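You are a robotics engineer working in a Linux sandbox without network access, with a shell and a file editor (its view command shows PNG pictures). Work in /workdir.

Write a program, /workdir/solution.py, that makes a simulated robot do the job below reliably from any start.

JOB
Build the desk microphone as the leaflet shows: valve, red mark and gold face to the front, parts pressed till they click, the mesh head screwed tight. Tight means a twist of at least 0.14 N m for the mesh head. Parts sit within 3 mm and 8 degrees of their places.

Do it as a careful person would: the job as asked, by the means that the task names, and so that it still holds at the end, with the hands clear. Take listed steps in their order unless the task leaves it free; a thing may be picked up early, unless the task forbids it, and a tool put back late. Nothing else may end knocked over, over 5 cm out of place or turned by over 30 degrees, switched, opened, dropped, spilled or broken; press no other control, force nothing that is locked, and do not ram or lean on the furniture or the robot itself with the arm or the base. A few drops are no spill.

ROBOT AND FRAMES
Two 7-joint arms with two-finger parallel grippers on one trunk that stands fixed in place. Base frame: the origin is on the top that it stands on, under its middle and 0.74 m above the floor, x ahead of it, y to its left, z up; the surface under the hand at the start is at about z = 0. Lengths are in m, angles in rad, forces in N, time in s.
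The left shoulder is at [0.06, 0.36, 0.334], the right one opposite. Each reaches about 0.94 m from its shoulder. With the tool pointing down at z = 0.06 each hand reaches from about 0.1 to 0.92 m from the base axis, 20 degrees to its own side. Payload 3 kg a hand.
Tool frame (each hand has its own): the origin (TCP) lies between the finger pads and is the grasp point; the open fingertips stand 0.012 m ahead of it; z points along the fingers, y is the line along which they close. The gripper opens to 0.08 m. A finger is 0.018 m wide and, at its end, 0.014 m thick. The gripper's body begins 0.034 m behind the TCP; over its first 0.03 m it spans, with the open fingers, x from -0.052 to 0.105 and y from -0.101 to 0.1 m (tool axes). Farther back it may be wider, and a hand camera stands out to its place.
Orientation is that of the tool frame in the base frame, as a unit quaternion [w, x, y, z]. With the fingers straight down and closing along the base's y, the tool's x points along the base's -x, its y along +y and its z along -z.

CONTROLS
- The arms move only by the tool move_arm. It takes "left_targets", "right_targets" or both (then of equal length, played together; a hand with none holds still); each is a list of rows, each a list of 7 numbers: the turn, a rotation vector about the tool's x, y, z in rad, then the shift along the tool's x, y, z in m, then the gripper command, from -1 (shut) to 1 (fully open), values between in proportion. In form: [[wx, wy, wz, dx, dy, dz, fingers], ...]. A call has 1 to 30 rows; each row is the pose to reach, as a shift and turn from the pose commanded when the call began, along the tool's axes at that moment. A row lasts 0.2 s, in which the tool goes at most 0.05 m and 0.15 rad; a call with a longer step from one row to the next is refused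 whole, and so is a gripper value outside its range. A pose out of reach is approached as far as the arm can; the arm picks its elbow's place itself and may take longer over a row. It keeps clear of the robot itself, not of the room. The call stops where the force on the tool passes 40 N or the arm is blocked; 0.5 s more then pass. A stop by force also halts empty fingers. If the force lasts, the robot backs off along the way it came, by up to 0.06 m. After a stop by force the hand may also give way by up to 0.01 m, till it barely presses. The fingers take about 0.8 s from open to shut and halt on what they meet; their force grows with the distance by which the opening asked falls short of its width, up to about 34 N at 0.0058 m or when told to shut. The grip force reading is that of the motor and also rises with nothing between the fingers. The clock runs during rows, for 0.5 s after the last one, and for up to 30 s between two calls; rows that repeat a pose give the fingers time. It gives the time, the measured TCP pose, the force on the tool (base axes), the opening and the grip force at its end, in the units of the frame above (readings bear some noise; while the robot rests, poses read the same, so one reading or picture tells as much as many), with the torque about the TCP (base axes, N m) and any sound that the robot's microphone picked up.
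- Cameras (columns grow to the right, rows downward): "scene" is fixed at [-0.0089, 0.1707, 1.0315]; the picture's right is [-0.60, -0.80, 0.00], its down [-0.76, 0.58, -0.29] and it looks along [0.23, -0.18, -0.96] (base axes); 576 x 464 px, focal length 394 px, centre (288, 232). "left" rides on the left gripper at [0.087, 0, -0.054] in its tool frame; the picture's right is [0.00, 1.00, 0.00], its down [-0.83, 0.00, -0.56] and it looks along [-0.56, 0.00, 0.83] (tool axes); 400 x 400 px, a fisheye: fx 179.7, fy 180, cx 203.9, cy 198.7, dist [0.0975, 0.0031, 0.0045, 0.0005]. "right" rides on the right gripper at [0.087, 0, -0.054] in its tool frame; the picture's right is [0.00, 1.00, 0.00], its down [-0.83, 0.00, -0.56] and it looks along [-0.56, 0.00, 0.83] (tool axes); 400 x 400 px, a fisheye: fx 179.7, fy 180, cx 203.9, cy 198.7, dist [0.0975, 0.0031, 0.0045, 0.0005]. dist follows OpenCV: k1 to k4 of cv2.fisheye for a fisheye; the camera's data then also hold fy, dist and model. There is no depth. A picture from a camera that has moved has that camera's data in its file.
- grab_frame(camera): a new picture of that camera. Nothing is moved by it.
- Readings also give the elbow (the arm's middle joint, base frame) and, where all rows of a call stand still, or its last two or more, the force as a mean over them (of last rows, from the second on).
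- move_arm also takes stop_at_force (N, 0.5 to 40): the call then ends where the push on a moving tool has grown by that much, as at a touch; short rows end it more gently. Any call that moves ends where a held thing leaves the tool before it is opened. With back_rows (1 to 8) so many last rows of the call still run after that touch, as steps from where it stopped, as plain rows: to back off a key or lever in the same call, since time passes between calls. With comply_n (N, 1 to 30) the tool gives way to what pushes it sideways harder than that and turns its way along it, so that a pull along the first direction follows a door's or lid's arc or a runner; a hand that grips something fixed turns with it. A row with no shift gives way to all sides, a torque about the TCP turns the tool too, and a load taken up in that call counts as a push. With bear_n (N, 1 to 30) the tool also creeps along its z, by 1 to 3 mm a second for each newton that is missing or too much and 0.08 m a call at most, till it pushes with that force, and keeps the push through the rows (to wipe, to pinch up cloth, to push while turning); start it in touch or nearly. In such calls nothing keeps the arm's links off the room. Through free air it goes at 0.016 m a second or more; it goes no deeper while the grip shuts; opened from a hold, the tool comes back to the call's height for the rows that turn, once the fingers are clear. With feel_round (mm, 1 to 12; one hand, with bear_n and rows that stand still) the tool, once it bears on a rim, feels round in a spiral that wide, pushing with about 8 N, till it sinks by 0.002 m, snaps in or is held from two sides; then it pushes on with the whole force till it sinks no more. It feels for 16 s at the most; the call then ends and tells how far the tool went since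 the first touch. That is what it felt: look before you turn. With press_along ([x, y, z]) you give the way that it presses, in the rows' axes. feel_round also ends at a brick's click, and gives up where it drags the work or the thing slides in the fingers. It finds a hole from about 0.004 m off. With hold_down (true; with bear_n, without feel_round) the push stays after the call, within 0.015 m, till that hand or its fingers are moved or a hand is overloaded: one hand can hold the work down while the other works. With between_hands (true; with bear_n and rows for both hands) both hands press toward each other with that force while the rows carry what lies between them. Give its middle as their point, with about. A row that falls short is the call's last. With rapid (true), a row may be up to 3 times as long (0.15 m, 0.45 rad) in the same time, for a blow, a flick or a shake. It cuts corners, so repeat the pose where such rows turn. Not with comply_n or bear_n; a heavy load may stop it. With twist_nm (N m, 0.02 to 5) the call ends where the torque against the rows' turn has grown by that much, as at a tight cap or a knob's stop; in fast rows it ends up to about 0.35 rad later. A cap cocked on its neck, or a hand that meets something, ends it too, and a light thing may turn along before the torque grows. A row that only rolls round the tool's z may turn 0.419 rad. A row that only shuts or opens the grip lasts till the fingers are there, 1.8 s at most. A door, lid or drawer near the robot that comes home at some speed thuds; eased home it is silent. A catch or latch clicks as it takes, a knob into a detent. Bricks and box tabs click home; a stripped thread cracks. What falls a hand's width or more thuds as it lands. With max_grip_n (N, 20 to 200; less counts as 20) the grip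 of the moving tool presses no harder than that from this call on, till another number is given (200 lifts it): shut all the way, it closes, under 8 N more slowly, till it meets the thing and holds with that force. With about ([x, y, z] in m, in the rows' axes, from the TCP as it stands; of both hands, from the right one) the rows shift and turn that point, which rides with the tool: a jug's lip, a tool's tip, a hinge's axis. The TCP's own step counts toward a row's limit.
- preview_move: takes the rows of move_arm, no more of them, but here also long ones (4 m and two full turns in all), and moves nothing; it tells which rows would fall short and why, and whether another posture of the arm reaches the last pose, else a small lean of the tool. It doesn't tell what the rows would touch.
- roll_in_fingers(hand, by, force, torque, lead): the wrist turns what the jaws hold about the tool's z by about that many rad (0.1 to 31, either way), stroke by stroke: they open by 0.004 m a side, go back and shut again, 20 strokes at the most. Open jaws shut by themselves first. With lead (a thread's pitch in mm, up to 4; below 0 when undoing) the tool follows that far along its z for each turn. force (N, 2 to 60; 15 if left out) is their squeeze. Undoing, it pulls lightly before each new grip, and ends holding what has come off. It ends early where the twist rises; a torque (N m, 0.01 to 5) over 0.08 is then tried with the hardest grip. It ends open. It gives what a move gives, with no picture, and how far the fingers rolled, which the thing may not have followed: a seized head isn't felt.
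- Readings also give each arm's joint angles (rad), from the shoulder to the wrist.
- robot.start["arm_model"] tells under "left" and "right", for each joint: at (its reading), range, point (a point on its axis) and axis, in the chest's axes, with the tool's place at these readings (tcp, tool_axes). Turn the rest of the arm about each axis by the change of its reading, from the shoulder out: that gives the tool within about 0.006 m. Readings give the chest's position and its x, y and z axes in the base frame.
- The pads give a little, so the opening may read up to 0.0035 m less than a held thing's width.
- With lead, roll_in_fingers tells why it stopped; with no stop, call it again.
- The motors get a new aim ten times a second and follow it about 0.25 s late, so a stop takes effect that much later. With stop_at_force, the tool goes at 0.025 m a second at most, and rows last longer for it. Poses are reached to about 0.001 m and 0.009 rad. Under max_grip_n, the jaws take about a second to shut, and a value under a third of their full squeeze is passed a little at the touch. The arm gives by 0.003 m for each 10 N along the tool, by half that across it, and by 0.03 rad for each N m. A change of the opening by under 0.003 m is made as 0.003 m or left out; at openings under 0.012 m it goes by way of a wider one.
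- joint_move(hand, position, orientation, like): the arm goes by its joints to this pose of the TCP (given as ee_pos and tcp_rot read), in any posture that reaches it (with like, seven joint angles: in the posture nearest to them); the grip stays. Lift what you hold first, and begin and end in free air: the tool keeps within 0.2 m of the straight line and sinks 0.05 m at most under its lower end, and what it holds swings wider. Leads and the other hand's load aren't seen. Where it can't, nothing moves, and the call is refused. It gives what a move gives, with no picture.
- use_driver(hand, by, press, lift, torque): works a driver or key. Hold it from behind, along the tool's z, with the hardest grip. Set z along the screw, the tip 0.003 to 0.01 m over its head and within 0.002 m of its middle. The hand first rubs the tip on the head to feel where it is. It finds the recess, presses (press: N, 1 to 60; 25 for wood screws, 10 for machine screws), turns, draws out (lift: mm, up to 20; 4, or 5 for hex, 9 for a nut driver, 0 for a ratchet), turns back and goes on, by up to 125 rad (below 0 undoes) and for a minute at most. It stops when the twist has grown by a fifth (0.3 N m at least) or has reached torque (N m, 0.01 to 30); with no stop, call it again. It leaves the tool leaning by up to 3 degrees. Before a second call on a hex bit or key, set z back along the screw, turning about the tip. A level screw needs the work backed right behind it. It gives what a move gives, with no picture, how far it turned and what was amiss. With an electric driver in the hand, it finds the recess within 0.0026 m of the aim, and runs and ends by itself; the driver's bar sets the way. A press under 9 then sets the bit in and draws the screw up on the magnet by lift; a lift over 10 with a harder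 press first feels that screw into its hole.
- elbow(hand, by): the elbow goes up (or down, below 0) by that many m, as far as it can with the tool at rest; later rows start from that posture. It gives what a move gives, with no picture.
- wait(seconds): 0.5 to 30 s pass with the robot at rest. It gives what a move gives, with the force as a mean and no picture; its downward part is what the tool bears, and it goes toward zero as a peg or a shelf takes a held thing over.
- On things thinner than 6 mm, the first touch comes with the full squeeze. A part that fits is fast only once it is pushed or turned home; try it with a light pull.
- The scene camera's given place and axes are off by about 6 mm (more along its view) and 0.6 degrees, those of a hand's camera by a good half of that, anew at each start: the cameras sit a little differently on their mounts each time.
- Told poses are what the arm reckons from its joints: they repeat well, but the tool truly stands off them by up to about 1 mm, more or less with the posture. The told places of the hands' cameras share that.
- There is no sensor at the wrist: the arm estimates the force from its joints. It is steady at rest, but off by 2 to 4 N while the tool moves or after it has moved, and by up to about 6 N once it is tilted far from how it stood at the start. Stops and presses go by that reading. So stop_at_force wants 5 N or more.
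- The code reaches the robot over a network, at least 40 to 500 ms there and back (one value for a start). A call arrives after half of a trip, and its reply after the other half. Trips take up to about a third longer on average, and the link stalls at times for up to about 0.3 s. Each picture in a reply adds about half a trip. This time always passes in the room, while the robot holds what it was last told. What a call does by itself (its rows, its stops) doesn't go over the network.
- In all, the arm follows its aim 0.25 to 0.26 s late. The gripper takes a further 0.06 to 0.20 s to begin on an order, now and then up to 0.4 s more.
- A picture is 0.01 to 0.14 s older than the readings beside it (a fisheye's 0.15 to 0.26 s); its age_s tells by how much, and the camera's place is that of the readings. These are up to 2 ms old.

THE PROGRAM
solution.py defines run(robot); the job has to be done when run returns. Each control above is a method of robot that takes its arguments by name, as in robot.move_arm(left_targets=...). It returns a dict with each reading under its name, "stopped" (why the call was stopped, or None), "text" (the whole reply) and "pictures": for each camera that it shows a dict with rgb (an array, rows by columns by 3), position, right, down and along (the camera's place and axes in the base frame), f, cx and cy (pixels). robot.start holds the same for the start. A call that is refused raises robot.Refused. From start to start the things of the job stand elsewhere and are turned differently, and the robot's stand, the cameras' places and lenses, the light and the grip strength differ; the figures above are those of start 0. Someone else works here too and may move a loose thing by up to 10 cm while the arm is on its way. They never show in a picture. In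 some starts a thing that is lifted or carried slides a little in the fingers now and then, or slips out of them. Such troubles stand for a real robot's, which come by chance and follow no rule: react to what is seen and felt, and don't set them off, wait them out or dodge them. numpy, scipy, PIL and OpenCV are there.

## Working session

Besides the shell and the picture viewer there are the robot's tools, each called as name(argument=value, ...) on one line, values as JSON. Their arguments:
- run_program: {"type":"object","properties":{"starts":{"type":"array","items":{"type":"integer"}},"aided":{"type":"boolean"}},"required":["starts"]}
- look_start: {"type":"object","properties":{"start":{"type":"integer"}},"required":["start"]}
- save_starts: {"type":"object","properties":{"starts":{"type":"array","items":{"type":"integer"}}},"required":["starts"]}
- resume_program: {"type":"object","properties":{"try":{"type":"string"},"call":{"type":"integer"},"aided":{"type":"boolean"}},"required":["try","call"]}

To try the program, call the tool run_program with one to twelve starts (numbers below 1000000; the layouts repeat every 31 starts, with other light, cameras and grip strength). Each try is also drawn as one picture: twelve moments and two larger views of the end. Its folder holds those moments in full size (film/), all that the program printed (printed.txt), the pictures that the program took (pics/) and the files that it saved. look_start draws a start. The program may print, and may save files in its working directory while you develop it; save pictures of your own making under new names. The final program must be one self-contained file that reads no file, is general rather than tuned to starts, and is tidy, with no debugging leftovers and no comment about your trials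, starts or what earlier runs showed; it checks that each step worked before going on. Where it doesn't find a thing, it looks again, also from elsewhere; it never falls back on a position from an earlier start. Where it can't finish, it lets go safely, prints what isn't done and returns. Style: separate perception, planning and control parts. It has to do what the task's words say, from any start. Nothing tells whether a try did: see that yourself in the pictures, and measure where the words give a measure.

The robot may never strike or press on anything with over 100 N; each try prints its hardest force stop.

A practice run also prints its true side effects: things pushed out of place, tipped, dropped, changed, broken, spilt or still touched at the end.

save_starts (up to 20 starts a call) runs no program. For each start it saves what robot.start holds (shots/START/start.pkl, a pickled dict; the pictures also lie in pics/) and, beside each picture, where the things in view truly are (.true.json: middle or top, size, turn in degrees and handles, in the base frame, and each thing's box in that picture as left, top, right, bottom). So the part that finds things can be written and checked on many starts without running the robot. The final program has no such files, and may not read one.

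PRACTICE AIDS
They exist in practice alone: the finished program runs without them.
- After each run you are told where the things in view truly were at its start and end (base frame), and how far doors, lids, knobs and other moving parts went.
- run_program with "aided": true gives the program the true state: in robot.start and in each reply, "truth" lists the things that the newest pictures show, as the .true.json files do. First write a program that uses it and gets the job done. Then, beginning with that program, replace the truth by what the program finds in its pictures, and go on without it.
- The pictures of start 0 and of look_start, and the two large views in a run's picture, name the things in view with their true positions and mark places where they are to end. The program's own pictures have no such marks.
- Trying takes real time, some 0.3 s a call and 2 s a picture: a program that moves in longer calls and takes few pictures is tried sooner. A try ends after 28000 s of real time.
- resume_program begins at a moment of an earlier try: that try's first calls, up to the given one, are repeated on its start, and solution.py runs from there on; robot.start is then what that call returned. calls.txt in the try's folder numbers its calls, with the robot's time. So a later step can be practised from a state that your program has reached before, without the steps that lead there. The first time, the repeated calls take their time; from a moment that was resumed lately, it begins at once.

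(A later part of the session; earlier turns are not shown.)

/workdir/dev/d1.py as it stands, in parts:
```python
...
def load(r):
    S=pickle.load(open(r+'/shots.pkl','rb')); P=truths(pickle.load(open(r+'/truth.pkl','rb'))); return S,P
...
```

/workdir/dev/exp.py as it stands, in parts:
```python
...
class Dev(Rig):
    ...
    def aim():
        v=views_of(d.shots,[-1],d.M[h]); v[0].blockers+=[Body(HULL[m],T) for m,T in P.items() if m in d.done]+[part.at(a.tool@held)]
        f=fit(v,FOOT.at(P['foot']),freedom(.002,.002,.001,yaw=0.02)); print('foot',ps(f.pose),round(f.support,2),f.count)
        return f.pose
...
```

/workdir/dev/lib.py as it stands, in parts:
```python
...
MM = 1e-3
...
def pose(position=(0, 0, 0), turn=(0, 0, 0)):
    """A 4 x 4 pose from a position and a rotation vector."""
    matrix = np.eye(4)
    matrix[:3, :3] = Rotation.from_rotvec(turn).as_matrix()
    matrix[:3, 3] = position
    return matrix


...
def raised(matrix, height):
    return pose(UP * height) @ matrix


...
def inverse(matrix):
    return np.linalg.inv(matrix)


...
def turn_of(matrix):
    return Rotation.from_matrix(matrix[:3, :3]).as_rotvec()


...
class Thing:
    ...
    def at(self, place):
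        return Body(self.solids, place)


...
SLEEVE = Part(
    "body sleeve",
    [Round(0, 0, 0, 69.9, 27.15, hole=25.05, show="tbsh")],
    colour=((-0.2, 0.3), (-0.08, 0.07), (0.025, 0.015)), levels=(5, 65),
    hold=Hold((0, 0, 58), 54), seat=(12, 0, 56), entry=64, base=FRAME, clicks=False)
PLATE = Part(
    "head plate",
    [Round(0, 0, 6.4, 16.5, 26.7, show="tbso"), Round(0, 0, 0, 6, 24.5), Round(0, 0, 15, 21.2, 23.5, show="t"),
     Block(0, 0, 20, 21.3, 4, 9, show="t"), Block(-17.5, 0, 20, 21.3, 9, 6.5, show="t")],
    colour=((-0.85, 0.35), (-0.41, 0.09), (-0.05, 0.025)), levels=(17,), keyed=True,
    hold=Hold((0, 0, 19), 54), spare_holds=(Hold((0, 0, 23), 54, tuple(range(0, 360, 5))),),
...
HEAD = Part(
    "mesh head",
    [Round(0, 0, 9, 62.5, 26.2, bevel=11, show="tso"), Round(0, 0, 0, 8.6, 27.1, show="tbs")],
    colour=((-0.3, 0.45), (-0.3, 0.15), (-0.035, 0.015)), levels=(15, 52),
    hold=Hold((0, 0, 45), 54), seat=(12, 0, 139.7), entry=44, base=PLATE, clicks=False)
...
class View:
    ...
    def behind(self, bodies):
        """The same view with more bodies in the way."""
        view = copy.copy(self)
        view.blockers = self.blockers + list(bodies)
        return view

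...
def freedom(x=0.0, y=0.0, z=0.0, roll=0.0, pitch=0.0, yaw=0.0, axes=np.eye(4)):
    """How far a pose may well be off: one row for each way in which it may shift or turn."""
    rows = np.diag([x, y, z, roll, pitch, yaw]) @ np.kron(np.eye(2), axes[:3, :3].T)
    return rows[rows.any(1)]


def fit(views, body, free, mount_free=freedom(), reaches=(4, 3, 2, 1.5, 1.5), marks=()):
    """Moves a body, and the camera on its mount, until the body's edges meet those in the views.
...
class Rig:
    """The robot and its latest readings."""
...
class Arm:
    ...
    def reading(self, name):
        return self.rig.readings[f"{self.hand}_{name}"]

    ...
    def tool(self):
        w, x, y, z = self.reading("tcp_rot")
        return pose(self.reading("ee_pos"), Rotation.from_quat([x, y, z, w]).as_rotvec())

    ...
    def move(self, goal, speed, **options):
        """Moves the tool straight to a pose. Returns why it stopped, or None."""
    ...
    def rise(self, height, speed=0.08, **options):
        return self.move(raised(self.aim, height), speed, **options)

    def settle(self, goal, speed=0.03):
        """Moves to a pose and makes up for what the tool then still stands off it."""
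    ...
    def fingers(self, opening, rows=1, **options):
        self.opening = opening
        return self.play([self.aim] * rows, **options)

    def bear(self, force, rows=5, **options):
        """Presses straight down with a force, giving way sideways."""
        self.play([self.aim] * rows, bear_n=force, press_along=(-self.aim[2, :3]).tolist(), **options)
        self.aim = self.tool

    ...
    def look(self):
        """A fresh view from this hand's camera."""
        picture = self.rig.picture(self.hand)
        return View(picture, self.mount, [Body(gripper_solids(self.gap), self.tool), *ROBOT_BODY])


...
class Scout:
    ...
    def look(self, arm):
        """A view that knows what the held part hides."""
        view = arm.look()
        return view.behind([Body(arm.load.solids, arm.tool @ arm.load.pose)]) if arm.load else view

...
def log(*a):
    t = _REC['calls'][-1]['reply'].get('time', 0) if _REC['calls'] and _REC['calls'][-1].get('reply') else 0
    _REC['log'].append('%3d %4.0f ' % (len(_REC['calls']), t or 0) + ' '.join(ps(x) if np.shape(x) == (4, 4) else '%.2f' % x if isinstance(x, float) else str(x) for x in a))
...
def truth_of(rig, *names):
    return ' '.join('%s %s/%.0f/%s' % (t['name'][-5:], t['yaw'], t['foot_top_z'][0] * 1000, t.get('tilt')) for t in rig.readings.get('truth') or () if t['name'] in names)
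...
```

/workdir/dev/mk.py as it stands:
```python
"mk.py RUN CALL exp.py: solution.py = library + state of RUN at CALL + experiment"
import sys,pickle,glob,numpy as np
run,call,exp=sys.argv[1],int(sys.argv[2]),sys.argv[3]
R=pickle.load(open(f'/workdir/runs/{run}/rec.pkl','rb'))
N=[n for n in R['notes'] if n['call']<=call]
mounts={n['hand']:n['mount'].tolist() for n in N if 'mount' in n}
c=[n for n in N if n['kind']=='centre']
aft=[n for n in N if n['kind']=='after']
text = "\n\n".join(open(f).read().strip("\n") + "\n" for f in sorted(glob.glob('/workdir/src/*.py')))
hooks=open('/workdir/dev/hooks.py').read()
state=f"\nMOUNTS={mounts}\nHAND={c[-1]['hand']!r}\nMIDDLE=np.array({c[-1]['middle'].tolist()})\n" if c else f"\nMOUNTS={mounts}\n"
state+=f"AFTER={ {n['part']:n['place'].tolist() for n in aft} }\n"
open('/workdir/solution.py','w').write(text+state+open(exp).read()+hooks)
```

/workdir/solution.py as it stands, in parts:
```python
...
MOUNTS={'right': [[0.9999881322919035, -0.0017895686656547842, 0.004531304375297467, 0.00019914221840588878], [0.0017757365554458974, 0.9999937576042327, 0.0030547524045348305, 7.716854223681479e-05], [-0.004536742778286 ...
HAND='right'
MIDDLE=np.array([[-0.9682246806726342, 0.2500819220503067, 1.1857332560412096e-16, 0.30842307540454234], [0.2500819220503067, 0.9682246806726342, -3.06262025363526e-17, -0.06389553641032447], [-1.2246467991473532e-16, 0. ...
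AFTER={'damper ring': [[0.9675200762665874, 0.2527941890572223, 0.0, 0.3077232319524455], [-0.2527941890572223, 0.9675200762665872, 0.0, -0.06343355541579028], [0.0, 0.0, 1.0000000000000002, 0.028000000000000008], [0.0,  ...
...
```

```bash
cd /workdir; dev/L 046_start103; python - <<'E'
import pickle
R=pickle.load(open('/workdir/runs/046_start103/rec.pkl','rb'))
for t in R['calls'][-1]['reply']['truth']: print(t)
print([c['reply']['text'] for c in R['calls'] if 'pop' in c['reply']['text']][0])
E
```

```text
 0 0 tool in seat [0.2 0.3 34.5] [0. 180. -0.]
 1 532 pre [0.3 0.5 34.3] [0.825 0.006 -0.6] [-0.16, 0.03, -0.01] F 0.10 plate -106.0/120/0
 3 534 grip [0.4 0.3 34.3] [0.925 -0.381 -0.5] [-0.13, 0.04, -0.06] F 9.60 plate -106.0/120/0
 6 536 (0, 1) 1.2 [0.3 0.4 34.3] [2.094 -4.107 0.7] [-0.23, 0.08, -0.08] F 9.60 plate -106.0/120/0
 9 538 ~ move_arm heard: pop
 9 538 (0, 1) 2.4 [0.4 2.4 34.] [1.437 -0.765 -0.1] [-0.11, -0.03, 0.04] F 9.90 plate -106.0/120/0
 10 539 back [0.5 0.4 34.1] [0.403 1.24 0.3] [-0.04, 0.1, 0.01] F 9.80 plate -106.0/120/0
 11 540 ~ move_arm heard: snap
 11 540 open [0.5 0.4 34.1] [0.553 0.659 0.3] [-0.07, 0.12, 0.01] F 0.10 plate -106.0/120/0
 14 543 grip [0.2 0. 34.7] [0.537 2.721 1.] [-0.08, -0.03, 0.11] F 10.20 plate -106.0/120/0
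 17 546 (0, -1) 1.2 [0.1 -0.1 34.7] [1.933 4.114 0.8] [-0.09, -0.04, 0.11] F 10.00 plate -106.0/120/0
 20 548 (0, -1) 2.4 [0.3 -0.2 34.7] [0.589 8.518 1.] [-0.09, -0.1, 0.06] F 9.80 plate -106.0/120/0
 23 550 (0, -1) 3.6 [0. -1.3 35.2] [1.21 9.711 1.4] [-0.01, -0.01, -0.06] F 9.60 plate -106.0/120/1
 26 552 ~ move_arm heard: pop
 26 552 (0, -1) 4.8 [-0. -2.6 35.6] [0.355 7.425 2.5] [0.18, 0.07, -0.14] F 9.70 plate -105.0/121/2
 27 554 back [0.3 -0.3 34.8] [0.662 -0.965 1.4] [-0.35, -0.14, -0.15] F 9.30 plate -105.0/121/1
 28 555 open [0.3 -0.2 34.7] [0.466 -0.603 0.8] [-0.3, -0.15, -0.15] F 0.00 plate -105.0/121/0
 31 559 ~ move_arm STOP 3 (right hand): 
 32 561 bear 11 [0.4 0.7 74.5] [-0.934 -1.584 10.9] [-0.33, -0.06, -0.05] F 1.50 plate -105.0/121/0
 33 562 bear 15 [0.4 0.6 74.5] [-0.887 -1.365 13.3] [-0.36, -0.03, -0.05] F 1.00 plate -105.0/121/0
 34 564 bear 18 [0.5 0.6 74.4] [-1.314 -2.508 17.9] [-0.42, -0.01, -0.05] F 1.30 plate -105.0/121/0
 35 566 bear 21 [0.1 1. 73.2] [-2.976 -4.074 20.8] [-0.32, 0.09, -0.04] F 0.90 plate -105.0/120/0
 36 567 bear 24 [0.1 1. 73.2] [-3.378 -5.314 23.7] [-0.35, 0.09, -0.03] F 0.30 plate -105.0/120/0
 40 573 real 37 s, cpu 1 s
{'name': 'microphone foot', 'centre': [0.297, -0.06, 0.025], 'size': [0.152, 0.125, 0.05], 'yaw': -105.0, 'tilt': 0, 'foot_top_z': [0.0, 0.05]}
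{'name': 'damper ring', 'centre': [0.309, -0.063, 0.033], 'size': [0.05, 0.05, 0.01], 'yaw': -133.0, 'tilt': 0, 'foot_top_z': [0.028, 0.038]}
{'name': 'green amplifier board', 'centre': [0.317, -0.066, 0.089], 'size': [0.04, 0.008, 0.056], 'yaw': -104.0, 'tilt': 0, 'foot_top_z': [0.061, 0.117]}
{'name': 'body sleeve', 'centre': [0.309, -0.063, 0.091], 'size': [0.054, 0.054, 0.07], 'yaw': -129.0, 'tilt': 0, 'foot_top_z': [0.056, 0.126]}
{'name': 'transformer can', 'centre': [0.348, -0.018, 0.045], 'size': [0.03, 0.03, 0.032], 'yaw': -111.0, 'tilt': 0, 'foot_top_z': [0.029, 0.061]}
{'name': 'microphone frame', 'centre': [0.309, -0.063, 0.079], 'size': [0.054, 0.054, 0.082], 'yaw': -105.0, 'tilt': 0, 'foot_top_z': [0.038, 0.12]}
{'name': 'glass valve', 'centre': [0.297, -0.06, 0.085], 'size': [0.019, 0.019, 0.046], 'yaw': -75.0, 'tilt': 0, 'foot_top_z': [0.062, 0.108]}
{'name': 'head plate', 'centre': [0.309, -0.063, 0.131], 'size': [0.054, 0.054, 0.021], 'yaw': -105.0, 'tilt': 1, 'foot_top_z': [0.12, 0.141]}
{'name': 'gold capsule', 'centre': [0.309, -0.063, 0.158], 'size': [0.032, 0.012, 0.049], 'yaw': -104.0, 'tilt': 1, 'foot_top_z': [0.133, 0.182]}
{'name': 'mesh head', 'centre': [0.309, -0.063, 0.17], 'size': [0.054, 0.054, 0.063], 'yaw': -118.0, 'tilt': 1, 'foot_top_z': [0.138, 0.201]}
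{'name': 'cream knob', 'centre': [0.408, 0.129, 0.009], 'size': [0.022, 0.022, 0.017], 'yaw': -83.0, 'tilt': 0, 'foot_top_z': [0.0, 0.017]}
{'name': 'cream knob', 'centre': [0.332, 0.241, 0.009], 'size': [0.022, 0.022, 0.017], 'yaw': -61.0, 'tilt': 0, 'foot_top_z': [0.0, 0.017]}
{'name': 'pop screen', 'centre': [0.315, -0.405, 0.091], 'size': [0.07, 0.012, 0.172], 'yaw': -90.0, 'tilt': 0, 'foot_top_z': [0.005, 0.177]}
{'name': 'microphone leaflet', 'centre': [0.571, -0.024, 0.133], 'size': [0.42, 0.193, 0.265], 'yaw': -84.0, 'tilt': 0, 'foot_top_z': [0.0, 0.265]}
time: 538.2
left_ee_pos: [0.5133, 0.4122, 0.6633]
left_tcp_rot: [0.09, 0.006, 0.991, -0.099]
left_wrist_force: [2.0, 0.0, -1.8]
left_moment: [0.2, 0.01, -0.23]
left_finger_gap: 0.0216
left_finger_force: 0.0
left_joint angles: [0.55, -0.34, -0.569, 1.552, 0.019, 1.7, -0.016]
left_elbow: [0.0491, 0.4189, 0.6551]
right_ee_pos: [0.3081, -0.0611, 0.1737]
right_tcp_rot: [0.0, 0.126, 0.992, 0.0]
right_wrist_force: [1.2, -1.1, -0.1]
right_moment: [-0.11, -0.03, 0.04]
right_finger_gap: 0.0529
right_finger_force: 9.9
right_joint angles: [0.185, -0.239, 0.744, 2.747, 0.29, 0.59, 0.923]
right_elbow: [0.0341, -0.3081, 0.6552]
right joints allow a turn about the tool's z of: [1.745, -4.712]
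chest position: [0.0001, 0.0001, 0.334]
chest axes: [[1.0, 0.0, 0.0], [0.0, 1.0, 0.0], [0.0, 0.0, 1.0]]
heard: pop
```

```bash
cd /workdir; cat > dev/x2.py <<'E'
def run(robot):
    rig=Rig(robot); rig.latched=0; a=rig.arms[HAND]; a.mount=np.array(MOUNTS[HAND]); a.opening=0.062
    seat=np.array(AFTER['mesh head']); M=MIDDLE.copy(); M[:2,3]=(seat@pose((0.0002,0.0003,0)))[:2,3]
    def rep(tag): log(tag,((inverse(seat)@a.tool)[:3,3]*1000).round(1),'F',a.reading('finger_force'),'gap %.1f'%(a.gap*1000),truth_of(rig,'head plate'))
    def see():
        v=a.look(); out=[]
        for P,z in ((HEAD,-0.0015),(PLATE,-0.0197),(SLEEVE,-0.0837)):
            b=P.at(raised(seat,z)); f=fit([v.behind([Q.at(raised(seat,zz)) for Q,zz in ((HEAD,-0.0015),(PLATE,-0.0197),(SLEEVE,-0.0837)) if Q is not P])],b,freedom(2*MM,2*MM)); out.append(((inverse(b.pose)@f.pose)[:2,3]*1000).round(1))
        log('    seen',*out)
    a.fingers(0.07)
    for ang,s in ((0,1),(0,-1),(-1.57,1),(-1.57,-1)):
        T=M@pose((0,0,0),(0,0,ang)); a.move(T,0.03); a.settle(T@pose((0,s*0.004,0))); rep('pre %s %s'%(ang,s)); see()
        for w in np.arange(62,52,-0.5):
            a.fingers(w*MM,rows=3); rep('w %.1f'%w)
            popped=rig.latched<0
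            if popped or w in (60,58): see()
            a.fingers(0.068,rows=2)
            if popped or a.reading('finger_force')>20: break
        rep('open'); see()
        if rig.latched<0: return
E
python dev/mk.py 045_start103 419 dev/x2.py
```

```text
(no output)
```

resume_program(try="045_start103", call=419, aided=true)

```text
start 103: the program ran to its end; ended at 734 s after 171 calls; force stops 0; side effects: none; picture: runs/047_start103/film.png
truly, at the start (base frame, m): microphone foot middle [0.297, -0.06, 0.025], turned -105.0 degrees; damper ring middle [0.122, 0.039, 0.005], turned -118.0 degrees; green amplifier board middle [0.32, -0.21, 0.036], turned -90.0 degrees; body sleeve middle [0.137, 0.142, 0.035], turned -86.0 degrees; transformer can middle [0.386, 0.083, 0.016], turned -96.0 degrees; microphone frame middle [0.19, -0.214, 0.041], turned -88.0 degrees; glass valve middle [0.315, -0.275, 0.038], turned -90.0 degrees; head plate middle [0.206, -0.296, 0.011], turned -87.0 degrees; gold capsule middle [0.315, -0.33, 0.037], turned -90.0 degrees; mesh head middle [0.234, 0.216, 0.032], turned -104.0 degrees; cream knob middle [0.408, 0.129, 0.009], turned -83.0 degrees; cream knob middle [0.332, 0.241, 0.009], turned -61.0 degrees; pop screen middle [0.315, -0.405, 0.091], turned -90.0 degrees; microphone leaflet middle [0.571, -0.024, 0.133], turned -84.0 degrees
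truly, at the end (base frame, m): microphone foot middle [0.297, -0.06, 0.025], turned -105.0 degrees; damper ring middle [0.309, -0.063, 0.033], turned -133.0 degrees; body sleeve middle [0.309, -0.063, 0.091], turned -130.0 degrees; transformer can middle [0.348, -0.018, 0.045], turned -111.0 degrees; microphone frame middle [0.309, -0.063, 0.079], turned -105.0 degrees; head plate middle [0.309, -0.062, 0.131], turned -105.0 degrees; mesh head middle [0.309, -0.062, 0.17], turned -115.0 degrees; cream knob middle [0.408, 0.129, 0.009], turned -83.0 degrees; cream knob middle [0.332, 0.241, 0.009], turned -61.0 degrees; pop screen middle [0.315, -0.405, 0.091], turned -90.0 degrees; microphone leaflet middle [0.571, -0.024, 0.133], turned -84.0 degrees
```

```bash
cd /workdir; dev/L 047_start103 | cut -d' ' -f3- | sed 's/plate //'
```

```text
533 pre 0 1 [0.2 4.1 34.3] F 0.00 gap 69.6 -106.0/120/0
0 seen [1. 0.5] [0. -0.] [0.8 1.1]
536 w 62.0 [0.3 3.9 34.3] F 0.00 gap 61.6 -106.0/120/0
538 w 61.5 [0.2 4. 34.3] F 0.00 gap 61.6 -106.0/120/0
541 w 61.0 [0.3 4. 34.3] F 0.10 gap 60.6 -106.0/120/0
543 w 60.5 [0.2 4. 34.3] F 0.00 gap 60.6 -106.0/120/0
546 w 60.0 [0.3 3.7 34.2] F 0.90 gap 59.8 -106.0/120/0
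0 seen [1. 0.6] [0. -0.] [0.7 1.1]
550 w 59.5 [0.3 3.7 34.2] F 0.10 gap 59.8 -106.0/120/0
552 w 59.0 [0.2 3.4 34.2] F 0.60 gap 59.1 -106.0/120/0
555 w 58.5 [0.5 3.3 34.] F 1.10 gap 58.7 -106.0/120/0
557 w 58.0 [0.4 3.1 34.7] F 1.80 gap 58.3 -106.0/120/0
0 seen [1.3 0.5] [0. -0.] [1.1 1.]
562 w 57.5 [0.4 2.6 34.5] F 0.30 gap 57.9 -106.0/120/0
564 w 57.0 [0.3 2.4 34.4] F 1.20 gap 57.1 -106.0/120/0
567 w 56.5 [0.8 2.3 34.5] F 1.50 gap 56.7 -106.0/120/0
569 w 56.0 [0.3 2.7 34.4] F 0.20 gap 55.6 -105.0/120/0
572 w 55.5 [0.4 2.8 34.4] F 0.00 gap 55.6 -105.0/120/0
574 w 55.0 [0.3 2.7 34.4] F 0.50 gap 54.8 -105.0/120/0
577 w 54.5 [0.3 2.7 34.3] F 0.10 gap 54.8 -105.0/120/0
579 w 54.0 [0.4 2.5 34.2] F 0.50 gap 54.0 -105.0/120/0
582 w 53.5 [0.5 2.3 34.4] F 1.50 gap 53.4 -105.0/120/0
584 w 53.0 [0.6 2.4 34.5] F 0.90 gap 53.9 -105.0/120/0
587 w 52.5 [0.2 2.2 34.1] F 1.80 gap 53.2 -105.0/120/0
588 open [0.7 3.3 34.1] F 0.00 gap 68.3 -105.0/120/0
0 seen [1.2 1.7] [0. -0.] [0.7 0.8]
592 pre 0 -1 [0.3 -4.5 35.3] F 0.00 gap 68.3 -105.0/120/0
0 seen [1.1 1.8] [0. -0.] [0.7 0.9]
594 w 62.0 [0.2 -3.5 35.2] F 1.70 gap 62.8 -105.0/120/0
597 w 61.5 [-0.4 -3.3 35.6] F 1.70 gap 62.4 -105.0/120/0
599 w 61.0 [-0.1 -3.1 35.] F 1.60 gap 61.9 -105.0/120/0
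602 w 60.5 [-0.3 -3. 35.3] F 1.10 gap 61.5 -105.0/120/0
605 w 60.0 [-0.6 -2.4 35.3] F 0.70 gap 60.4 -105.0/120/0
0 seen [1.2 1.9] [0. -0.] [0.7 0.9]
609 w 59.5 [-0.7 -2.1 35.4] F 1.80 gap 59.8 -105.0/120/0
612 w 59.0 [-1.1 -1.9 35.5] F 1.80 gap 59.4 -105.0/120/0
614 w 58.5 [-0.5 -1.7 35.8] F 2.30 gap 59.2 -105.0/120/0
618 w 58.0 [-0.5 -1. 35.6] F 0.90 gap 57.9 -105.0/120/0
0 seen [1.3 1.8] [0. -0.] [0.8 1.]
622 w 57.5 [-0.5 -1. 35.6] F 0.20 gap 58.0 -105.0/120/0
624 w 57.0 [-0.6 -0.7 35.7] F 1.40 gap 57.1 -105.0/120/0
627 w 56.5 [-1.1 -0.5 35.9] F 1.40 gap 56.9 -105.0/120/0
630 w 56.0 [-0.9 -0.4 35.6] F 1.20 gap 56.4 -105.0/120/0
632 w 55.5 [-0.4 -0.2 36.] F 2.10 gap 56.1 -105.0/120/0
636 w 55.0 [-0.5 0.3 35.9] F 0.00 gap 55.6 -105.0/120/0
638 w 54.5 [-0.6 0.4 35.8] F 1.10 gap 54.8 -105.0/120/0
640 w 54.0 [-0.6 0.7 35.8] F 1.60 gap 54.1 -105.0/120/0
643 w 53.5 [-0.9 0.9 36.1] F 1.80 gap 53.7 -105.0/120/0
646 w 53.0 [-0.3 0.9 36.2] F 2.30 gap 53.6 -105.0/120/0
649 w 52.5 [-0.5 1.7 36.3] F 1.80 gap 52.6 -105.0/120/0
open [-1. 0.5 36.3] F 0.10 gap 67.6 -105.0/120/0
seen [1.1 1.7] [0. -0.] [0.5 0.8]
pre -1.57 1 [-4. 0.4 35.] F 0.00 gap 67.6 -105.0/120/0
seen [0.7 1.9] [0. -0.] [0.4 0.4]
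w 62.0 [-3.6 0.4 35.] F 0.70 gap 61.9 -105.0/120/0
w 61.5 [-3.4 0.5 34.8] F 0.10 gap 61.9 -105.0/120/0
w 61.0 [-3.2 0.5 34.8] F 0.70 gap 61.3 -105.0/120/0
w 60.5 [-2.8 -0.3 35.] F 1.50 gap 60.7 -105.0/120/0
~ move_arm heard: pop
w 60.0 [-3.9 -0.3 35.] F 0.00 gap 59.8 -105.0/120/1
seen [-0.5 2.2] [0. -0.] [0.3 0.7]
~ move_arm heard: snap
open [-3.8 -0.3 34.9] F 0.10 gap 67.8 -105.0/120/0
seen [-0. 2.2] [0. -0.] [0.4 0.9]
pre -1.57 -1 [4.4 0.1 34.6] F 0.00 gap 67.8 -105.0/120/0
seen [0. 1.9] [0. -0.] [0.5 0.7]
w 62.0 [4.4 0.1 34.5] F 0.10 gap 61.8 -105.0/120/0
w 61.5 [4.4 0.1 34.4] F 0.10 gap 61.8 -105.0/120/0
w 61.0 [4.5 -0. 34.3] F 0.10 gap 60.7 -105.0/120/0
w 60.5 [4.5 -0. 34.3] F 0.00 gap 60.7 -105.0/120/0
w 60.0 [4.2 0. 34.2] F 1.00 gap 60.0 -105.0/120/0
seen [0.1 2.] [0. -0.] [0.5 0.8]
w 59.5 [4.3 -0.1 34.1] F 0.60 gap 60.0 -105.0/120/0
w 59.0 [4. -0. 34.1] F 0.60 gap 59.2 -105.0/120/0
w 58.5 [3.6 -0. 34.2] F 1.40 gap 58.5 -105.0/120/0
w 58.0 [3.5 -0.4 34.] F 1.50 gap 58.0 -105.0/120/0
seen [0.1 2.] [0. -0.] [0.4 0.8]
w 57.5 [3.1 -0.1 34.2] F 1.50 gap 57.6 -105.0/120/0
w 57.0 [2.9 -0.5 34.2] F 2.50 gap 57.3 -105.0/120/0
w 56.5 [2.6 -0.6 34.1] F 0.10 gap 56.9 -105.0/120/0
w 56.0 [2.4 -0.5 34.2] F 0.80 gap 56.3 -105.0/120/0
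w 55.5 [2.4 -0.3 33.7] F 2.40 gap 55.6 -105.0/120/0
w 55.0 [2. -0.5 33.6] F 0.40 gap 55.4 -105.0/120/0
w 54.5 [1.5 -0.6 33.7] F 0.90 gap 54.8 -105.0/120/0
w 54.0 [1.2 -0.6 33.6] F 0.70 gap 54.0 -105.0/120/0
w 53.5 [1.6 -0.1 33.6] F 1.90 gap 54.4 -105.0/120/0
w 53.0 [1.1 -0.7 33.2] F 2.70 gap 53.2 -105.0/120/0
w 52.5 [0.6 -0.8 33.1] F 0.70 gap 52.8 -105.0/120/0
open [0.6 -0.8 33.] F 0.00 gap 67.8 -105.0/120/0
seen [-0. 2.4] [0. -0.] [0.4 0.9]
real 144 s, cpu 1 s
```

```bash
cd /workdir; python - <<'E'
import pickle,numpy as np
R=pickle.load(open('/workdir/runs/047_start103/rec.pkl','rb'))
for i,c in enumerate(R['calls']):
    r=c['reply']
    if c['name']=='move_arm' and (i>128):
        print(i,len(c['args']['right_targets']),np.round(c['args']['right_targets'][-1][3:],4),r['time'],r['right_ee_pos'],r['right_wrist_force'],r['right_finger_gap'],r['right_finger_force'],[l for l in r['text'].split('\n') if not l.startswith(('left','right','time','chest'))])
E
```

```text
129 3 [0.    0.    0.    0.525] 683.8 [0.3114, -0.0644, 0.174] [-0.2, -0.7, -0.3] 0.0607 0.1 []
130 2 [0.  0.  0.  0.7] 685.3 [0.3114, -0.0644, 0.174] [-0.2, -0.8, -0.3] 0.0678 0.0 []
131 3 [0.     0.     0.     0.5125] 686.7 [0.3114, -0.0644, 0.174] [-0.2, -0.7, -0.3] 0.0607 0.0 []
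132 2 [0.  0.  0.  0.7] 687.9 [0.3114, -0.0644, 0.1739] [-0.2, -0.6, -0.3] 0.0678 0.1 []
133 3 [0.  0.  0.  0.5] 689.2 [0.3112, -0.0643, 0.1739] [-1.4, -0.5, -0.2] 0.06 1.0 []
136 2 [0.  0.  0.  0.7] 691.6 [0.3112, -0.0644, 0.1739] [-0.5, -0.8, -0.4] 0.0679 0.1 []
137 3 [0.     0.     0.     0.4875] 692.9 [0.3112, -0.0644, 0.1738] [-0.7, -0.8, -0.2] 0.06 0.6 []
138 2 [0.  0.  0.  0.7] 694.2 [0.3112, -0.0644, 0.1738] [-0.5, -0.8, -0.3] 0.0679 0.0 []
139 3 [0.    0.    0.    0.475] 695.6 [0.3109, -0.0643, 0.1738] [-1.5, -0.4, -0.2] 0.0592 0.6 []
140 2 [0.  0.  0.  0.7] 696.7 [0.3109, -0.0643, 0.1738] [0.0, -0.8, -0.5] 0.0683 0.1 []
141 3 [0.     0.     0.     0.4625] 698.1 [0.3106, -0.0642, 0.1739] [-1.4, 0.1, 0.1] 0.0585 1.4 []
142 2 [0.  0.  0.  0.7] 699.3 [0.3112, -0.0646, 0.1737] [-0.1, -0.3, -0.6] 0.0675 0.2 []
143 3 [0.   0.   0.   0.45] 700.6 [0.3104, -0.0645, 0.1737] [-3.5, 0.6, 0.7] 0.058 1.5 []
146 2 [0.  0.  0.  0.7] 703.0 [0.3109, -0.0642, 0.1741] [-0.2, -0.6, 0.9] 0.0681 0.1 []
147 3 [0.     0.     0.     0.4375] 704.3 [0.3101, -0.0641, 0.1739] [-2.8, 0.6, 1.5] 0.0576 1.5 []
148 2 [0.  0.  0.  0.7] 705.5 [0.3109, -0.0648, 0.1738] [0.2, 0.1, 1.1] 0.0676 0.0 []
149 3 [0.    0.    0.    0.425] 706.9 [0.3098, -0.0645, 0.1739] [-4.0, -0.7, 2.7] 0.0573 2.5 []
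150 2 [0.  0.  0.  0.7] 708.4 [0.3095, -0.0645, 0.1738] [0.4, -0.5, 1.3] 0.0679 0.0 []
151 3 [0.     0.     0.     0.4125] 709.8 [0.3094, -0.0645, 0.1738] [0.2, -0.5, 1.3] 0.0569 0.1 []
152 2 [0.  0.  0.  0.7] 711.0 [0.3094, -0.0645, 0.1738] [0.5, -0.6, 1.2] 0.0679 0.0 []
153 3 [0.  0.  0.  0.4] 712.3 [0.3093, -0.0644, 0.1739] [-1.0, -0.2, 1.7] 0.0563 0.8 []
154 2 [0.  0.  0.  0.7] 713.5 [0.3101, -0.0649, 0.1735] [0.5, -0.5, 1.4] 0.0683 0.2 []
155 3 [0.     0.     0.     0.3875] 714.8 [0.3093, -0.0642, 0.1734] [-3.8, -1.1, 1.3] 0.0556 2.4 []
156 2 [0.  0.  0.  0.7] 716.4 [0.309, -0.0643, 0.1734] [-0.1, -0.8, 0.4] 0.0684 0.1 []
157 3 [0.    0.    0.    0.375] 717.8 [0.3089, -0.0643, 0.1733] [-0.5, -0.6, 0.6] 0.0554 0.4 []
158 2 [0.  0.  0.  0.7] 718.9 [0.3089, -0.0643, 0.1733] [-0.2, -0.7, 0.6] 0.0684 0.0 []
159 3 [0.     0.     0.     0.3625] 720.3 [0.3084, -0.0642, 0.1734] [-1.7, -0.2, 1.0] 0.0548 0.9 []
160 2 [0.  0.  0.  0.7] 721.6 [0.3084, -0.0643, 0.1733] [-0.1, -0.6, 0.9] 0.0676 0.1 []
161 3 [0.   0.   0.   0.35] 723.0 [0.3081, -0.0642, 0.1733] [-2.1, -0.2, 0.9] 0.054 0.7 []
162 2 [0.  0.  0.  0.7] 724.1 [0.3095, -0.0642, 0.1733] [-0.3, -0.3, 0.2] 0.0679 0.1 []
163 3 [0.     0.     0.     0.3375] 725.5 [0.3086, -0.0638, 0.1733] [-3.4, 0.6, 0.4] 0.0544 1.9 []
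164 2 [0.  0.  0.  0.7] 726.7 [0.3095, -0.0644, 0.1733] [-0.3, -0.1, 0.0] 0.0675 0.0 []
165 3 [0.    0.    0.    0.325] 728.2 [0.308, -0.0642, 0.1729] [-4.5, 0.7, 1.2] 0.0532 2.7 []
166 2 [0.  0.  0.  0.7] 730.2 [0.3076, -0.0642, 0.1728] [0.7, -0.5, -0.1] 0.0676 0.1 []
167 3 [0.     0.     0.     0.3125] 731.6 [0.3075, -0.0642, 0.1728] [0.2, -0.3, -0.1] 0.0528 0.7 []
168 2 [0.  0.  0.  0.7] 732.8 [0.3075, -0.0642, 0.1727] [0.7, -0.7, -0.1] 0.0678 0.0 []
```

```bash
cd /workdir; dev/L 045_start103 | sed -n '/fit the head plate/,/fit the mesh head/p' | grep -v -e TRUE -e held -e check -e redness; for s in 100 102 104 105; do echo $s; dev/L 045_start$s | sed -n '/fit the head plate/,/fit the gold/p' | grep -e plan -e touch -e bear -e borne -e snap -e after; done
```

```text
245 0 ----- fit the head plate
245 0 plan head plate left cost 2.98 pitch 10 [1.1 0.7 0.2 1.8 0.1 0.7 -1.4] slack 5
256 0 at grip [0.1 -0.6 -0.4] [0.4 0. 0.9]
257 331 gripped gap 52.8 32.60 [1.2, 0.4, 0.8]
264 0 base body sleeve [0.2 0.2 0.] [0. 0. 0.] 0.84 105
268 0 base body sleeve [-0.2 0.2 0.] [0. 0. 0.] 0.84 90
269 342 before [0.4 -0.1 -0.1] [-0.1 0.1 -0.2]
271 345 ~ move_arm STOP 7 (left hand): 
271 345 touch 1.6 [-0.8, -0.1, -0.4] [-0.248 0.326]
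272 347 bear 11 1.4 [-1.9, 1.8, 11.0] [-0.148 -0.074]
273 348 bear 15 1.3 [-1.1, 1.4, 14.9] [-0.248 -0.074]
274 350 ~ move_arm heard: snap
274 350 bear 18 0.3 [-1.3, 1.7, 17.6] [-0.448 0.326]
278 0 after [-0.2 -0.3 -0.7] [0. 0. 0.9] 0.81 98
278 0 ----- fit the gold capsule
278 0 plan gold capsule left cost 2.92 pitch 20 [1. 0.7 0.2 1.7 -0. 0.4 -0.4] slack 4
282 0 racked [314.6 -330.6 12.] [0. 0. -0.2] 0.64 48
286 0 racked [315.4 -329.1 12.] [-0. -0.1 -0.2] 0.71 62
286 0 at grip [-1.3 -0.8 0.] [0. -0.1 -0.2]
288 365 gripped gap 11.5 32.70 [0.7, 0.0, -2.2]
295 0 base head plate [0.5 0.5 0.] [0. 0. 0.] 0.78 88
298 0 base head plate [0.5 0.7 0.] [0. 0. 0.] 0.64 80
299 376 before [0.2 0.3 0.2] [-0.1 -0. 0.1]
301 378 ~ move_arm STOP 3 (left hand): 
301 378 touch 6.4 [0.3, 0.0, 0.3] [0.893 0.572]
302 380 borne 3.9 [1.2, -1.1, -0.8] [-0.207 0.972]
303 381 ~ move_arm STOP 4 (left hand): 
303 381 touch 1.0 [0.0, -0.3, 1.2] [0.393 0.772]
304 382 bear 11 0.8 [-0.2, 0.6, 10.2] [0.593 0.772]
305 384 bear 15 0.8 [-0.8, 1.8, 14.3] [0.793 0.672]
306 386 bear 18 0.7 [-0.4, 1.6, 17.4] [0.893 0.772]
307 387 ~ move_arm heard: snap
307 387 bear 21 -0.3 [-0.8, 1.4, 19.3] [0.493 0.972]
311 0 after [0.5 -0.4 -0.6] [0. 0. -0.5] 0.72 52
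311 0 ----- fit the mesh head
100
231 0 plan head plate left cost 2.60 pitch 0 [1.2 0.4 0. 2.1 -0. 0.6 -0.1] slack 5
260 424 touch 4.5 [0.8, 0.1, 1.1] [0.437 -0.673]
261 425 borne 1.4 [1.4, 1.6, 3.9] [0.337 0.427]
262 427 bear 11 1.3 [0.2, 3.6, 11.5] [0.437 0.327]
263 429 bear 15 1.2 [1.0, 2.3, 13.1] [0.537 0.327]
264 431 bear 18 1.1 [1.4, 1.8, 16.8] [0.537 0.427]
265 433 ~ move_arm heard: snap
265 433 bear 21 0.1 [0.1, 2.4, 18.5] [0.437 1.127]
269 0 after [0.5 0.2 -0.1] [0. 0. -0.2] 0.84 108
102
239 0 plan head plate left cost 2.65 pitch -10 [1.1 0.6 0.1 1.8 0.1 0.9 0.7] slack 5
267 359 touch 1.3 [-0.4, 0.4, 1.0] [0.324 -0.086]
268 361 bear 11 1.2 [-0.2, 1.5, 9.3] [0.324 -0.186]
269 362 bear 15 1.1 [-1.0, 3.3, 14.3] [0.324 -0.386]
270 364 bear 18 1.1 [-1.5, 1.9, 16.3] [0.324 -0.286]
271 366 ~ move_arm heard: snap
271 366 bear 21 -0.1 [-3.0, 3.0, 19.6] [0.024 -0.086]
275 0 after [-0.3 0.3 -0.2] [0. 0. 1.] 0.90 94
104
407 0 plan head plate left cost 2.92 pitch 20 [1.3 0.4 0.1 2.3 0. 0.1 -0.2] slack 5
436 688 touch 1.6 [0.2, 0.2, -0.5] [-0.03 0.057]
437 690 bear 11 1.3 [-1.1, -0.2, 9.7] [0.07 0.157]
438 692 bear 15 1.1 [-1.7, 1.4, 16.0] [0.07 0.157]
439 693 ~ move_arm heard: snap
439 693 bear 18 -0.1 [-1.9, 1.6, 16.5] [-0.53 0.157]
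443 0 after [0.2 -0.4 -0.4] [0. 0. 1.] 0.67 103
105
237 0 plan head plate left cost 4.06 pitch 0 [0.8 0.9 0.7 1.4 -0.6 1. -1.] slack 2
265 389 touch 1.2 [0.3, 0.3, 0.5] [0.464 -0.13]
266 391 bear 11 1.0 [0.2, 3.9, 11.1] [0.564 -0.33]
267 392 bear 15 0.9 [-0.7, 1.7, 12.7] [0.764 -0.23]
268 394 bear 18 0.9 [1.1, 2.3, 15.0] [0.764 -0.13]
269 396 ~ move_arm heard: snap
269 396 bear 21 -0.3 [-1.0, 3.8, 20.4] [0.664 0.27]
273 0 after [-0.7 0.1 -1.2] [0. 0. 1.] 0.79 89
```

```bash
cd /workdir; cat > dev/x3.py <<'E'
def run(robot):
    rig=Rig(robot); rig.latched=0; a=rig.arms['left']; a.opening=0
    seat=np.array(AFTER['body sleeve']); R=seat[:3,:3]
    a.rise(0.005,0.02); T=a.aim.copy(); P0=a.tool.copy()
    def rep(tag): log(tag,(R.T@(a.tool-P0)[:3,3]*1000).round(1),np.degrees(R.T@turn_of(a.tool@inverse(P0))).round(1),(R.T@a.reading('wrist_force')).round(1),(R.T@a.reading('moment')).round(2),truth_of(rig,'head plate','microphone foot'))
    rep('0')
    def trial(name,step,turn,n):
        for k in range(1,n+1):
            G=T.copy(); G[:3,3]+=R@np.array(step)*MM*k; G[:3,:3]=pose(turn=R@np.array(turn)*k)[:3,:3]@T[:3,:3]
            a.move(G,0.02); rep('%s %d'%(name,k))
            if rig.latched<0: break
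        a.move(T,0.02); rep('back')
        if rig.latched<0:
            a.move(raised(T,0.003),0.02); a.move(T,0.02)
            for f in (5,11,15,18,21,24):
                a.bear(f,comply_n=3); rep('bear %d'%f)
                if rig.latched>=0: break
            a.move(T,0.02); rep('again')
    trial('front',(-1,0,0),(0,0,0),4)
    trial('left',(0,1,0),(0,0,0),4)
    trial('tiltfront',(0,0,0),(0,-0.008,0),6)
    trial('tiltside',(0,0,0),(0.008,0,0),6)
    trial('up',(0,0,1),(0,0,0),8)
E
python dev/mk.py 045_start103 274 dev/x3.py
```

```text
(no output)
```

resume_program(try="045_start103", call=274, aided=true)

```text
start 103: the program ran to its end; ended at 377 s after 34 calls; force stops 0; side effects: vm plate is still touched; picture: runs/048_start103/film.png
truly, at the start (base frame, m): microphone foot middle [0.297, -0.06, 0.025], turned -105.0 degrees; damper ring middle [0.122, 0.039, 0.005], turned -118.0 degrees; green amplifier board middle [0.32, -0.21, 0.036], turned -90.0 degrees; body sleeve middle [0.137, 0.142, 0.035], turned -86.0 degrees; transformer can middle [0.386, 0.083, 0.016], turned -96.0 degrees; microphone frame middle [0.19, -0.214, 0.041], turned -88.0 degrees; glass valve middle [0.315, -0.275, 0.038], turned -90.0 degrees; head plate middle [0.206, -0.296, 0.011], turned -87.0 degrees; gold capsule middle [0.315, -0.33, 0.037], turned -90.0 degrees; mesh head middle [0.234, 0.216, 0.032], turned -104.0 degrees; cream knob middle [0.408, 0.129, 0.009], turned -83.0 degrees; cream knob middle [0.332, 0.241, 0.009], turned -61.0 degrees; pop screen middle [0.315, -0.405, 0.091], turned -90.0 degrees; microphone leaflet middle [0.571, -0.024, 0.133], turned -84.0 degrees
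truly, at the end (base frame, m): microphone foot middle [0.296, -0.058, 0.025], turned -105.0 degrees; damper ring middle [0.308, -0.061, 0.033], turned -133.0 degrees; green amplifier board middle [0.316, -0.064, 0.089], turned -105.0 degrees; body sleeve middle [0.308, -0.061, 0.091], turned -130.0 degrees; transformer can middle [0.346, -0.016, 0.045], turned -112.0 degrees; microphone frame middle [0.307, -0.062, 0.079], turned -105.0 degrees; glass valve middle [0.296, -0.058, 0.085], turned -75.0 degrees; head plate middle [0.307, -0.062, 0.131], turned -106.0 degrees; gold capsule middle [0.315, -0.33, 0.037], turned -90.0 degrees; mesh head middle [0.234, 0.216, 0.032], turned -104.0 degrees; cream knob middle [0.408, 0.129, 0.009], turned -83.0 degrees; cream knob middle [0.332, 0.241, 0.009], turned -61.0 degrees; pop screen middle [0.315, -0.405, 0.091], turned -90.0 degrees; microphone leaflet middle [0.571, -0.024, 0.133], turned -84.0 degrees
```

```bash
cd /workdir; dev/L 048_start103 | cut -d' ' -f3- | sed 's/plate //'
```

```text
351 0 [0. 0. 0.] [-0. 0. -0.] [2.5 -1.8 5.1] [0.21 -0.03 0.25] foot -105.0/0/0 -106.0/120/0
352 front 1 [0. 0. 0.] [-0. 0. -0.] [2.4 -1.8 5.] [0.22 -0.04 0.26] foot -105.0/0/0 -106.0/120/0
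352 front 2 [0. 0. 0.] [-0. 0. -0.] [5.2 -3.4 4.1] [0.24 -0.03 0.25] foot -105.0/0/0 -106.0/120/0
353 front 3 [0. 0. 0.] [0. -0.1 0.1] [9. -3. 2.9] [0.27 -0.02 0.22] foot -105.0/0/0 -106.0/120/0
354 front 4 [-0.4 0.1 0.2] [0.1 -0.2 0.1] [10.7 -4.2 2.7] [0.36 -0.09 0.19] foot -105.0/0/0 -106.0/120/0
354 back [0. 0. 0.] [0.1 0.1 0.1] [2. -2.4 4.5] [0.32 -0.07 0.07] foot -105.0/0/0 -106.0/120/0
355 left 1 [0. 0. 0.] [0.1 0.1 0.1] [1.1 -5. 4.7] [0.34 -0.05 0.09] foot -105.0/0/0 -106.0/120/0
356 left 2 [-0. 0.1 0.] [0.1 0.1 0.1] [0.2 -7.5 4.5] [0.34 -0.05 0.13] foot -105.0/0/0 -106.0/120/0
357 left 3 [-0. 0.1 0.] [0.1 0.1 0.1] [2.4 -11.6 3.3] [0.39 0.01 0.17] foot -105.0/0/0 -106.0/120/0
358 left 4 [0.1 0.7 0.2] [-0.1 0.1 0.1] [1.1 -12.9 3.4] [0.34 0.02 0.13] foot -105.0/0/0 -106.0/120/0
359 back [0.2 0.1 0.] [0.1 0.1 0.1] [1.2 -5.1 5.] [0.34 0.02 0.08] foot -105.0/0/0 -106.0/120/0
359 tiltfront 1 [0.2 0.1 0.] [0.1 0.1 0.1] [1.2 -5.3 5.1] [0.34 0.03 0.08] foot -105.0/0/0 -106.0/120/0
360 tiltfront 2 [0.1 0.1 0.] [0.3 -0.2 -0.] [1.9 -6.4 4.5] [0.43 0.12 0.22] foot -105.0/0/0 -106.0/120/0
361 tiltfront 3 [0.1 0.1 0.] [0.4 -0.6 -0.] [-0.6 -4.5 5.7] [0.44 0.24 0.33] foot -105.0/0/0 -106.0/120/0
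362 tiltfront 4 [-0. 0.1 0.] [0.6 -1.2 0.] [-0.6 -3.8 5.3] [0.59 0.22 0.2] foot -105.0/0/0 -106.0/120/0
362 tiltfront 5 [0.1 0.1 0.] [0.6 -1.2 0.] [-0.5 -3.8 5.3] [0.62 0.22 0.21] foot -105.0/0/0 -106.0/120/0
363 tiltfront 6 [-0. 0.1 -0.1] [0.6 -1.7 0.1] [-0.2 -4.1 4.8] [0.7 0.23 0.09] foot -105.0/0/0 -106.0/120/0
364 back [0.2 0.1 -0.1] [-0.2 0.2 0.] [2.7 -3.3 3.2] [0.25 -0.05 0.23] foot -105.0/0/0 -106.0/120/0
365 tiltside 1 [0.2 -0. -0.2] [0. 0.3 0.1] [1.1 -4.5 4.6] [-0.04 -0.07 0.2] foot -105.0/0/0 -106.0/120/0
366 tiltside 2 [0.2 -0. -0.2] [-0. 0.1 0.] [1.1 -4.5 4.6] [-0.06 -0.09 0.2] foot -105.0/0/0 -106.0/120/0
366 tiltside 3 [0.2 -0.1 -0.3] [0.3 -0. -0.] [0.3 -3.8 4.8] [-0.46 -0.12 0.18] foot -105.0/0/0 -106.0/120/0
367 tiltside 4 [0.2 -0.1 -0.3] [0.3 -0.1 -0.] [0.3 -3.9 4.6] [-0.46 -0.13 0.18] foot -105.0/0/0 -106.0/120/0
368 tiltside 5 [0.3 -0.2 -0.4] [0.8 -0.2 0.1] [0.7 -3.5 2.6] [-0.46 -0.3 0.24] foot -105.0/0/0 -106.0/120/0
369 tiltside 6 [0.3 -0.3 -0.6] [1.4 -0.1 0.] [0.6 -3.2 2.6] [-0.49 -0.22 0.33] foot -105.0/0/0 -106.0/120/0
369 back [0.2 -0. -0.7] [0.7 0.7 0.2] [4.1 -3.4 3.7] [0.69 0.18 0.43] foot -105.0/0/0 -106.0/120/0
370 up 1 [0.2 -0. -0.7] [0.7 0.7 0.2] [5.6 -4.4 0.6] [0.66 0.15 0.37] foot -105.0/0/0 -106.0/120/0
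371 up 2 [-0.1 -0.2 -0.7] [0.6 0.6 -0.2] [6.1 -5.5 -1.6] [0.7 0.09 0.24] foot -105.0/0/0 -106.0/120/0
372 up 3 [-0.1 -0.2 -0.7] [0.6 0.7 -0.2] [3.9 -6.1 -3.4] [0.64 0.05 0.31] foot -105.0/0/0 -106.0/120/0
372 up 4 [-0.2 -0.1 -0.6] [0.6 0.7 -0.2] [4.7 -6.5 -4.9] [0.64 0.11 0.11] foot -105.0/0/0 -106.0/120/0
373 up 5 [-0.4 0.5 -0.3] [0.5 0.6 -0.3] [4.6 -5.4 -5.2] [0.8 0.19 0.03] foot -105.0/0/0 -106.0/120/0
374 up 6 [-1.4 0.5 -0.3] [0.4 0.5 -0.3] [4.8 -5.1 -10.5] [0.45 -0.11 -0.06] foot -105.0/0/0 -106.0/120/0
375 up 7 [-1.6 1.2 -0.4] [0.3 0.6 -0.3] [3.7 -5. -12.5] [0.31 -0.12 0.04] foot -105.0/0/0 -106.0/120/0
375 up 8 [-1.7 1.3 -0.5] [0.5 0.6 -0.3] [3.2 -3.5 -13.1] [0.38 -0.03 -0.06] foot -105.0/0/0 -106.0/120/0
377 back [-1.5 1.3 -0.6] [0.5 0.6 -0.2] [-0.8 -0.3 4.4] [0.5 0.14 -0.05] foot -105.0/0/0 -106.0/120/0
377 real 44 s, cpu 1 s
```

```bash
cd /workdir; cat > dev/x4.py <<'E'
def run(robot):
    rig=Rig(robot); rig.latched=0; a=rig.arms[HAND]; a.mount=np.array(MOUNTS[HAND]); a.opening=0.062
    seat=np.array(AFTER['mesh head']); M=MIDDLE.copy(); M[:2,3]=(seat@pose((0.0002,0.0003,0)))[:2,3]
    a.fingers(0.058)
    for h,ang,s in ((0,-1.57,1),(0,-1.57,1),(0.018,-1.57,1),(-0.003,-1.57,1),(0,0,1),(0,0,-1),(0,-1.57,-1),(0.018,0,1)):
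        T=raised(M,h)@pose((0,0,0),(0,0,ang)); a.aim=a.tool; a.move(T,0.03); a.settle(T); out=[]
        for k in range(4,22):
            a.move(T@pose((0,s*k*0.4*MM,0)),0.01)
            out.append('%.1f:%.1f'%(s*(inverse(T)@a.tool)[1,3]*1000,a.reading('finger_force')))
            if rig.latched<0: break
        log(h,(inverse(seat)@T)[:2,1].round()*s,'POP' if rig.latched<0 else 'held',' '.join(out),truth_of(rig,'head plate','microphone foot'))
        a.move(T,0.01)
        if rig.latched<0: a.fingers(0.0528,rows=3); a.fingers(0.058,rows=3)
        if rig.latched<0: return
E
python dev/mk.py 045_start103 419 dev/x4.py
```

```text
(no output)
```

resume_program(try="045_start103", call=419, aided=true)

```text
start 103: the program ran to its end; ended at 577 s after 48 calls; force stops 0; side effects: none; picture: runs/049_start103/film.png
truly, at the start (base frame, m): microphone foot middle [0.297, -0.06, 0.025], turned -105.0 degrees; damper ring middle [0.122, 0.039, 0.005], turned -118.0 degrees; green amplifier board middle [0.32, -0.21, 0.036], turned -90.0 degrees; body sleeve middle [0.137, 0.142, 0.035], turned -86.0 degrees; transformer can middle [0.386, 0.083, 0.016], turned -96.0 degrees; microphone frame middle [0.19, -0.214, 0.041], turned -88.0 degrees; glass valve middle [0.315, -0.275, 0.038], turned -90.0 degrees; head plate middle [0.206, -0.296, 0.011], turned -87.0 degrees; gold capsule middle [0.315, -0.33, 0.037], turned -90.0 degrees; mesh head middle [0.234, 0.216, 0.032], turned -104.0 degrees; cream knob middle [0.408, 0.129, 0.009], turned -83.0 degrees; cream knob middle [0.332, 0.241, 0.009], turned -61.0 degrees; pop screen middle [0.315, -0.405, 0.091], turned -90.0 degrees; microphone leaflet middle [0.571, -0.024,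 0.133], turned -84.0 degrees
truly, at the end (base frame, m): microphone foot middle [0.297, -0.06, 0.025], turned -105.0 degrees; damper ring middle [0.309, -0.063, 0.033], turned -133.0 degrees; body sleeve middle [0.308, -0.063, 0.091], turned -130.0 degrees; transformer can middle [0.348, -0.018, 0.045], turned -111.0 degrees; microphone frame middle [0.309, -0.063, 0.079], turned -105.0 degrees; head plate middle [0.308, -0.063, 0.131], turned -105.0 degrees; mesh head middle [0.308, -0.063, 0.17], turned -118.0 degrees; cream knob middle [0.408, 0.129, 0.009], turned -83.0 degrees; cream knob middle [0.332, 0.241, 0.009], turned -61.0 degrees; pop screen middle [0.315, -0.405, 0.091], turned -90.0 degrees; microphone leaflet middle [0.571, -0.024, 0.133], turned -84.0 degrees
```

```bash
cd /workdir; dev/L 049_start103 300 | cut -d' ' -f3- | sed 's/plate //'
```

```text
545 ~ move_arm heard: pop
545 0 [-1. 0.] POP 1.1:0.1 1.6:0.2 1.6:0.9 1.7:1.1 2.1:1.5 2.3:2.8 2.3:2.8 4.6:0.6 foot -105.0/0/0 -105.0/120/1
546 ~ move_arm heard: snap
557 ~ move_arm heard: pop
557 0 [-1. 0.] POP 1.8:0.0 1.8:0.0 2.6:0.0 2.9:0.1 2.8:0.1 3.4:0.8 3.4:1.1 3.8:2.0 3.8:2.7 3.8:2.9 5.9:0.6 foot -105.0/0/0 -105.0/119/2
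559 ~ move_arm heard: snap
573 ~ move_arm heard: pop
573 0.02 [-1. 0.] POP 0.4:0.2 1.4:0.0 1.4:0.0 2.2:0.2 2.1:0.1 3.0:0.1 2.9:0.1 3.9:0.2 3.8:0.0 4.4:0.8 4.4:0.9 5.8:0.4 foot -105.0/0/0 -105.0/120/1
577 real 46 s, cpu 0 s
```

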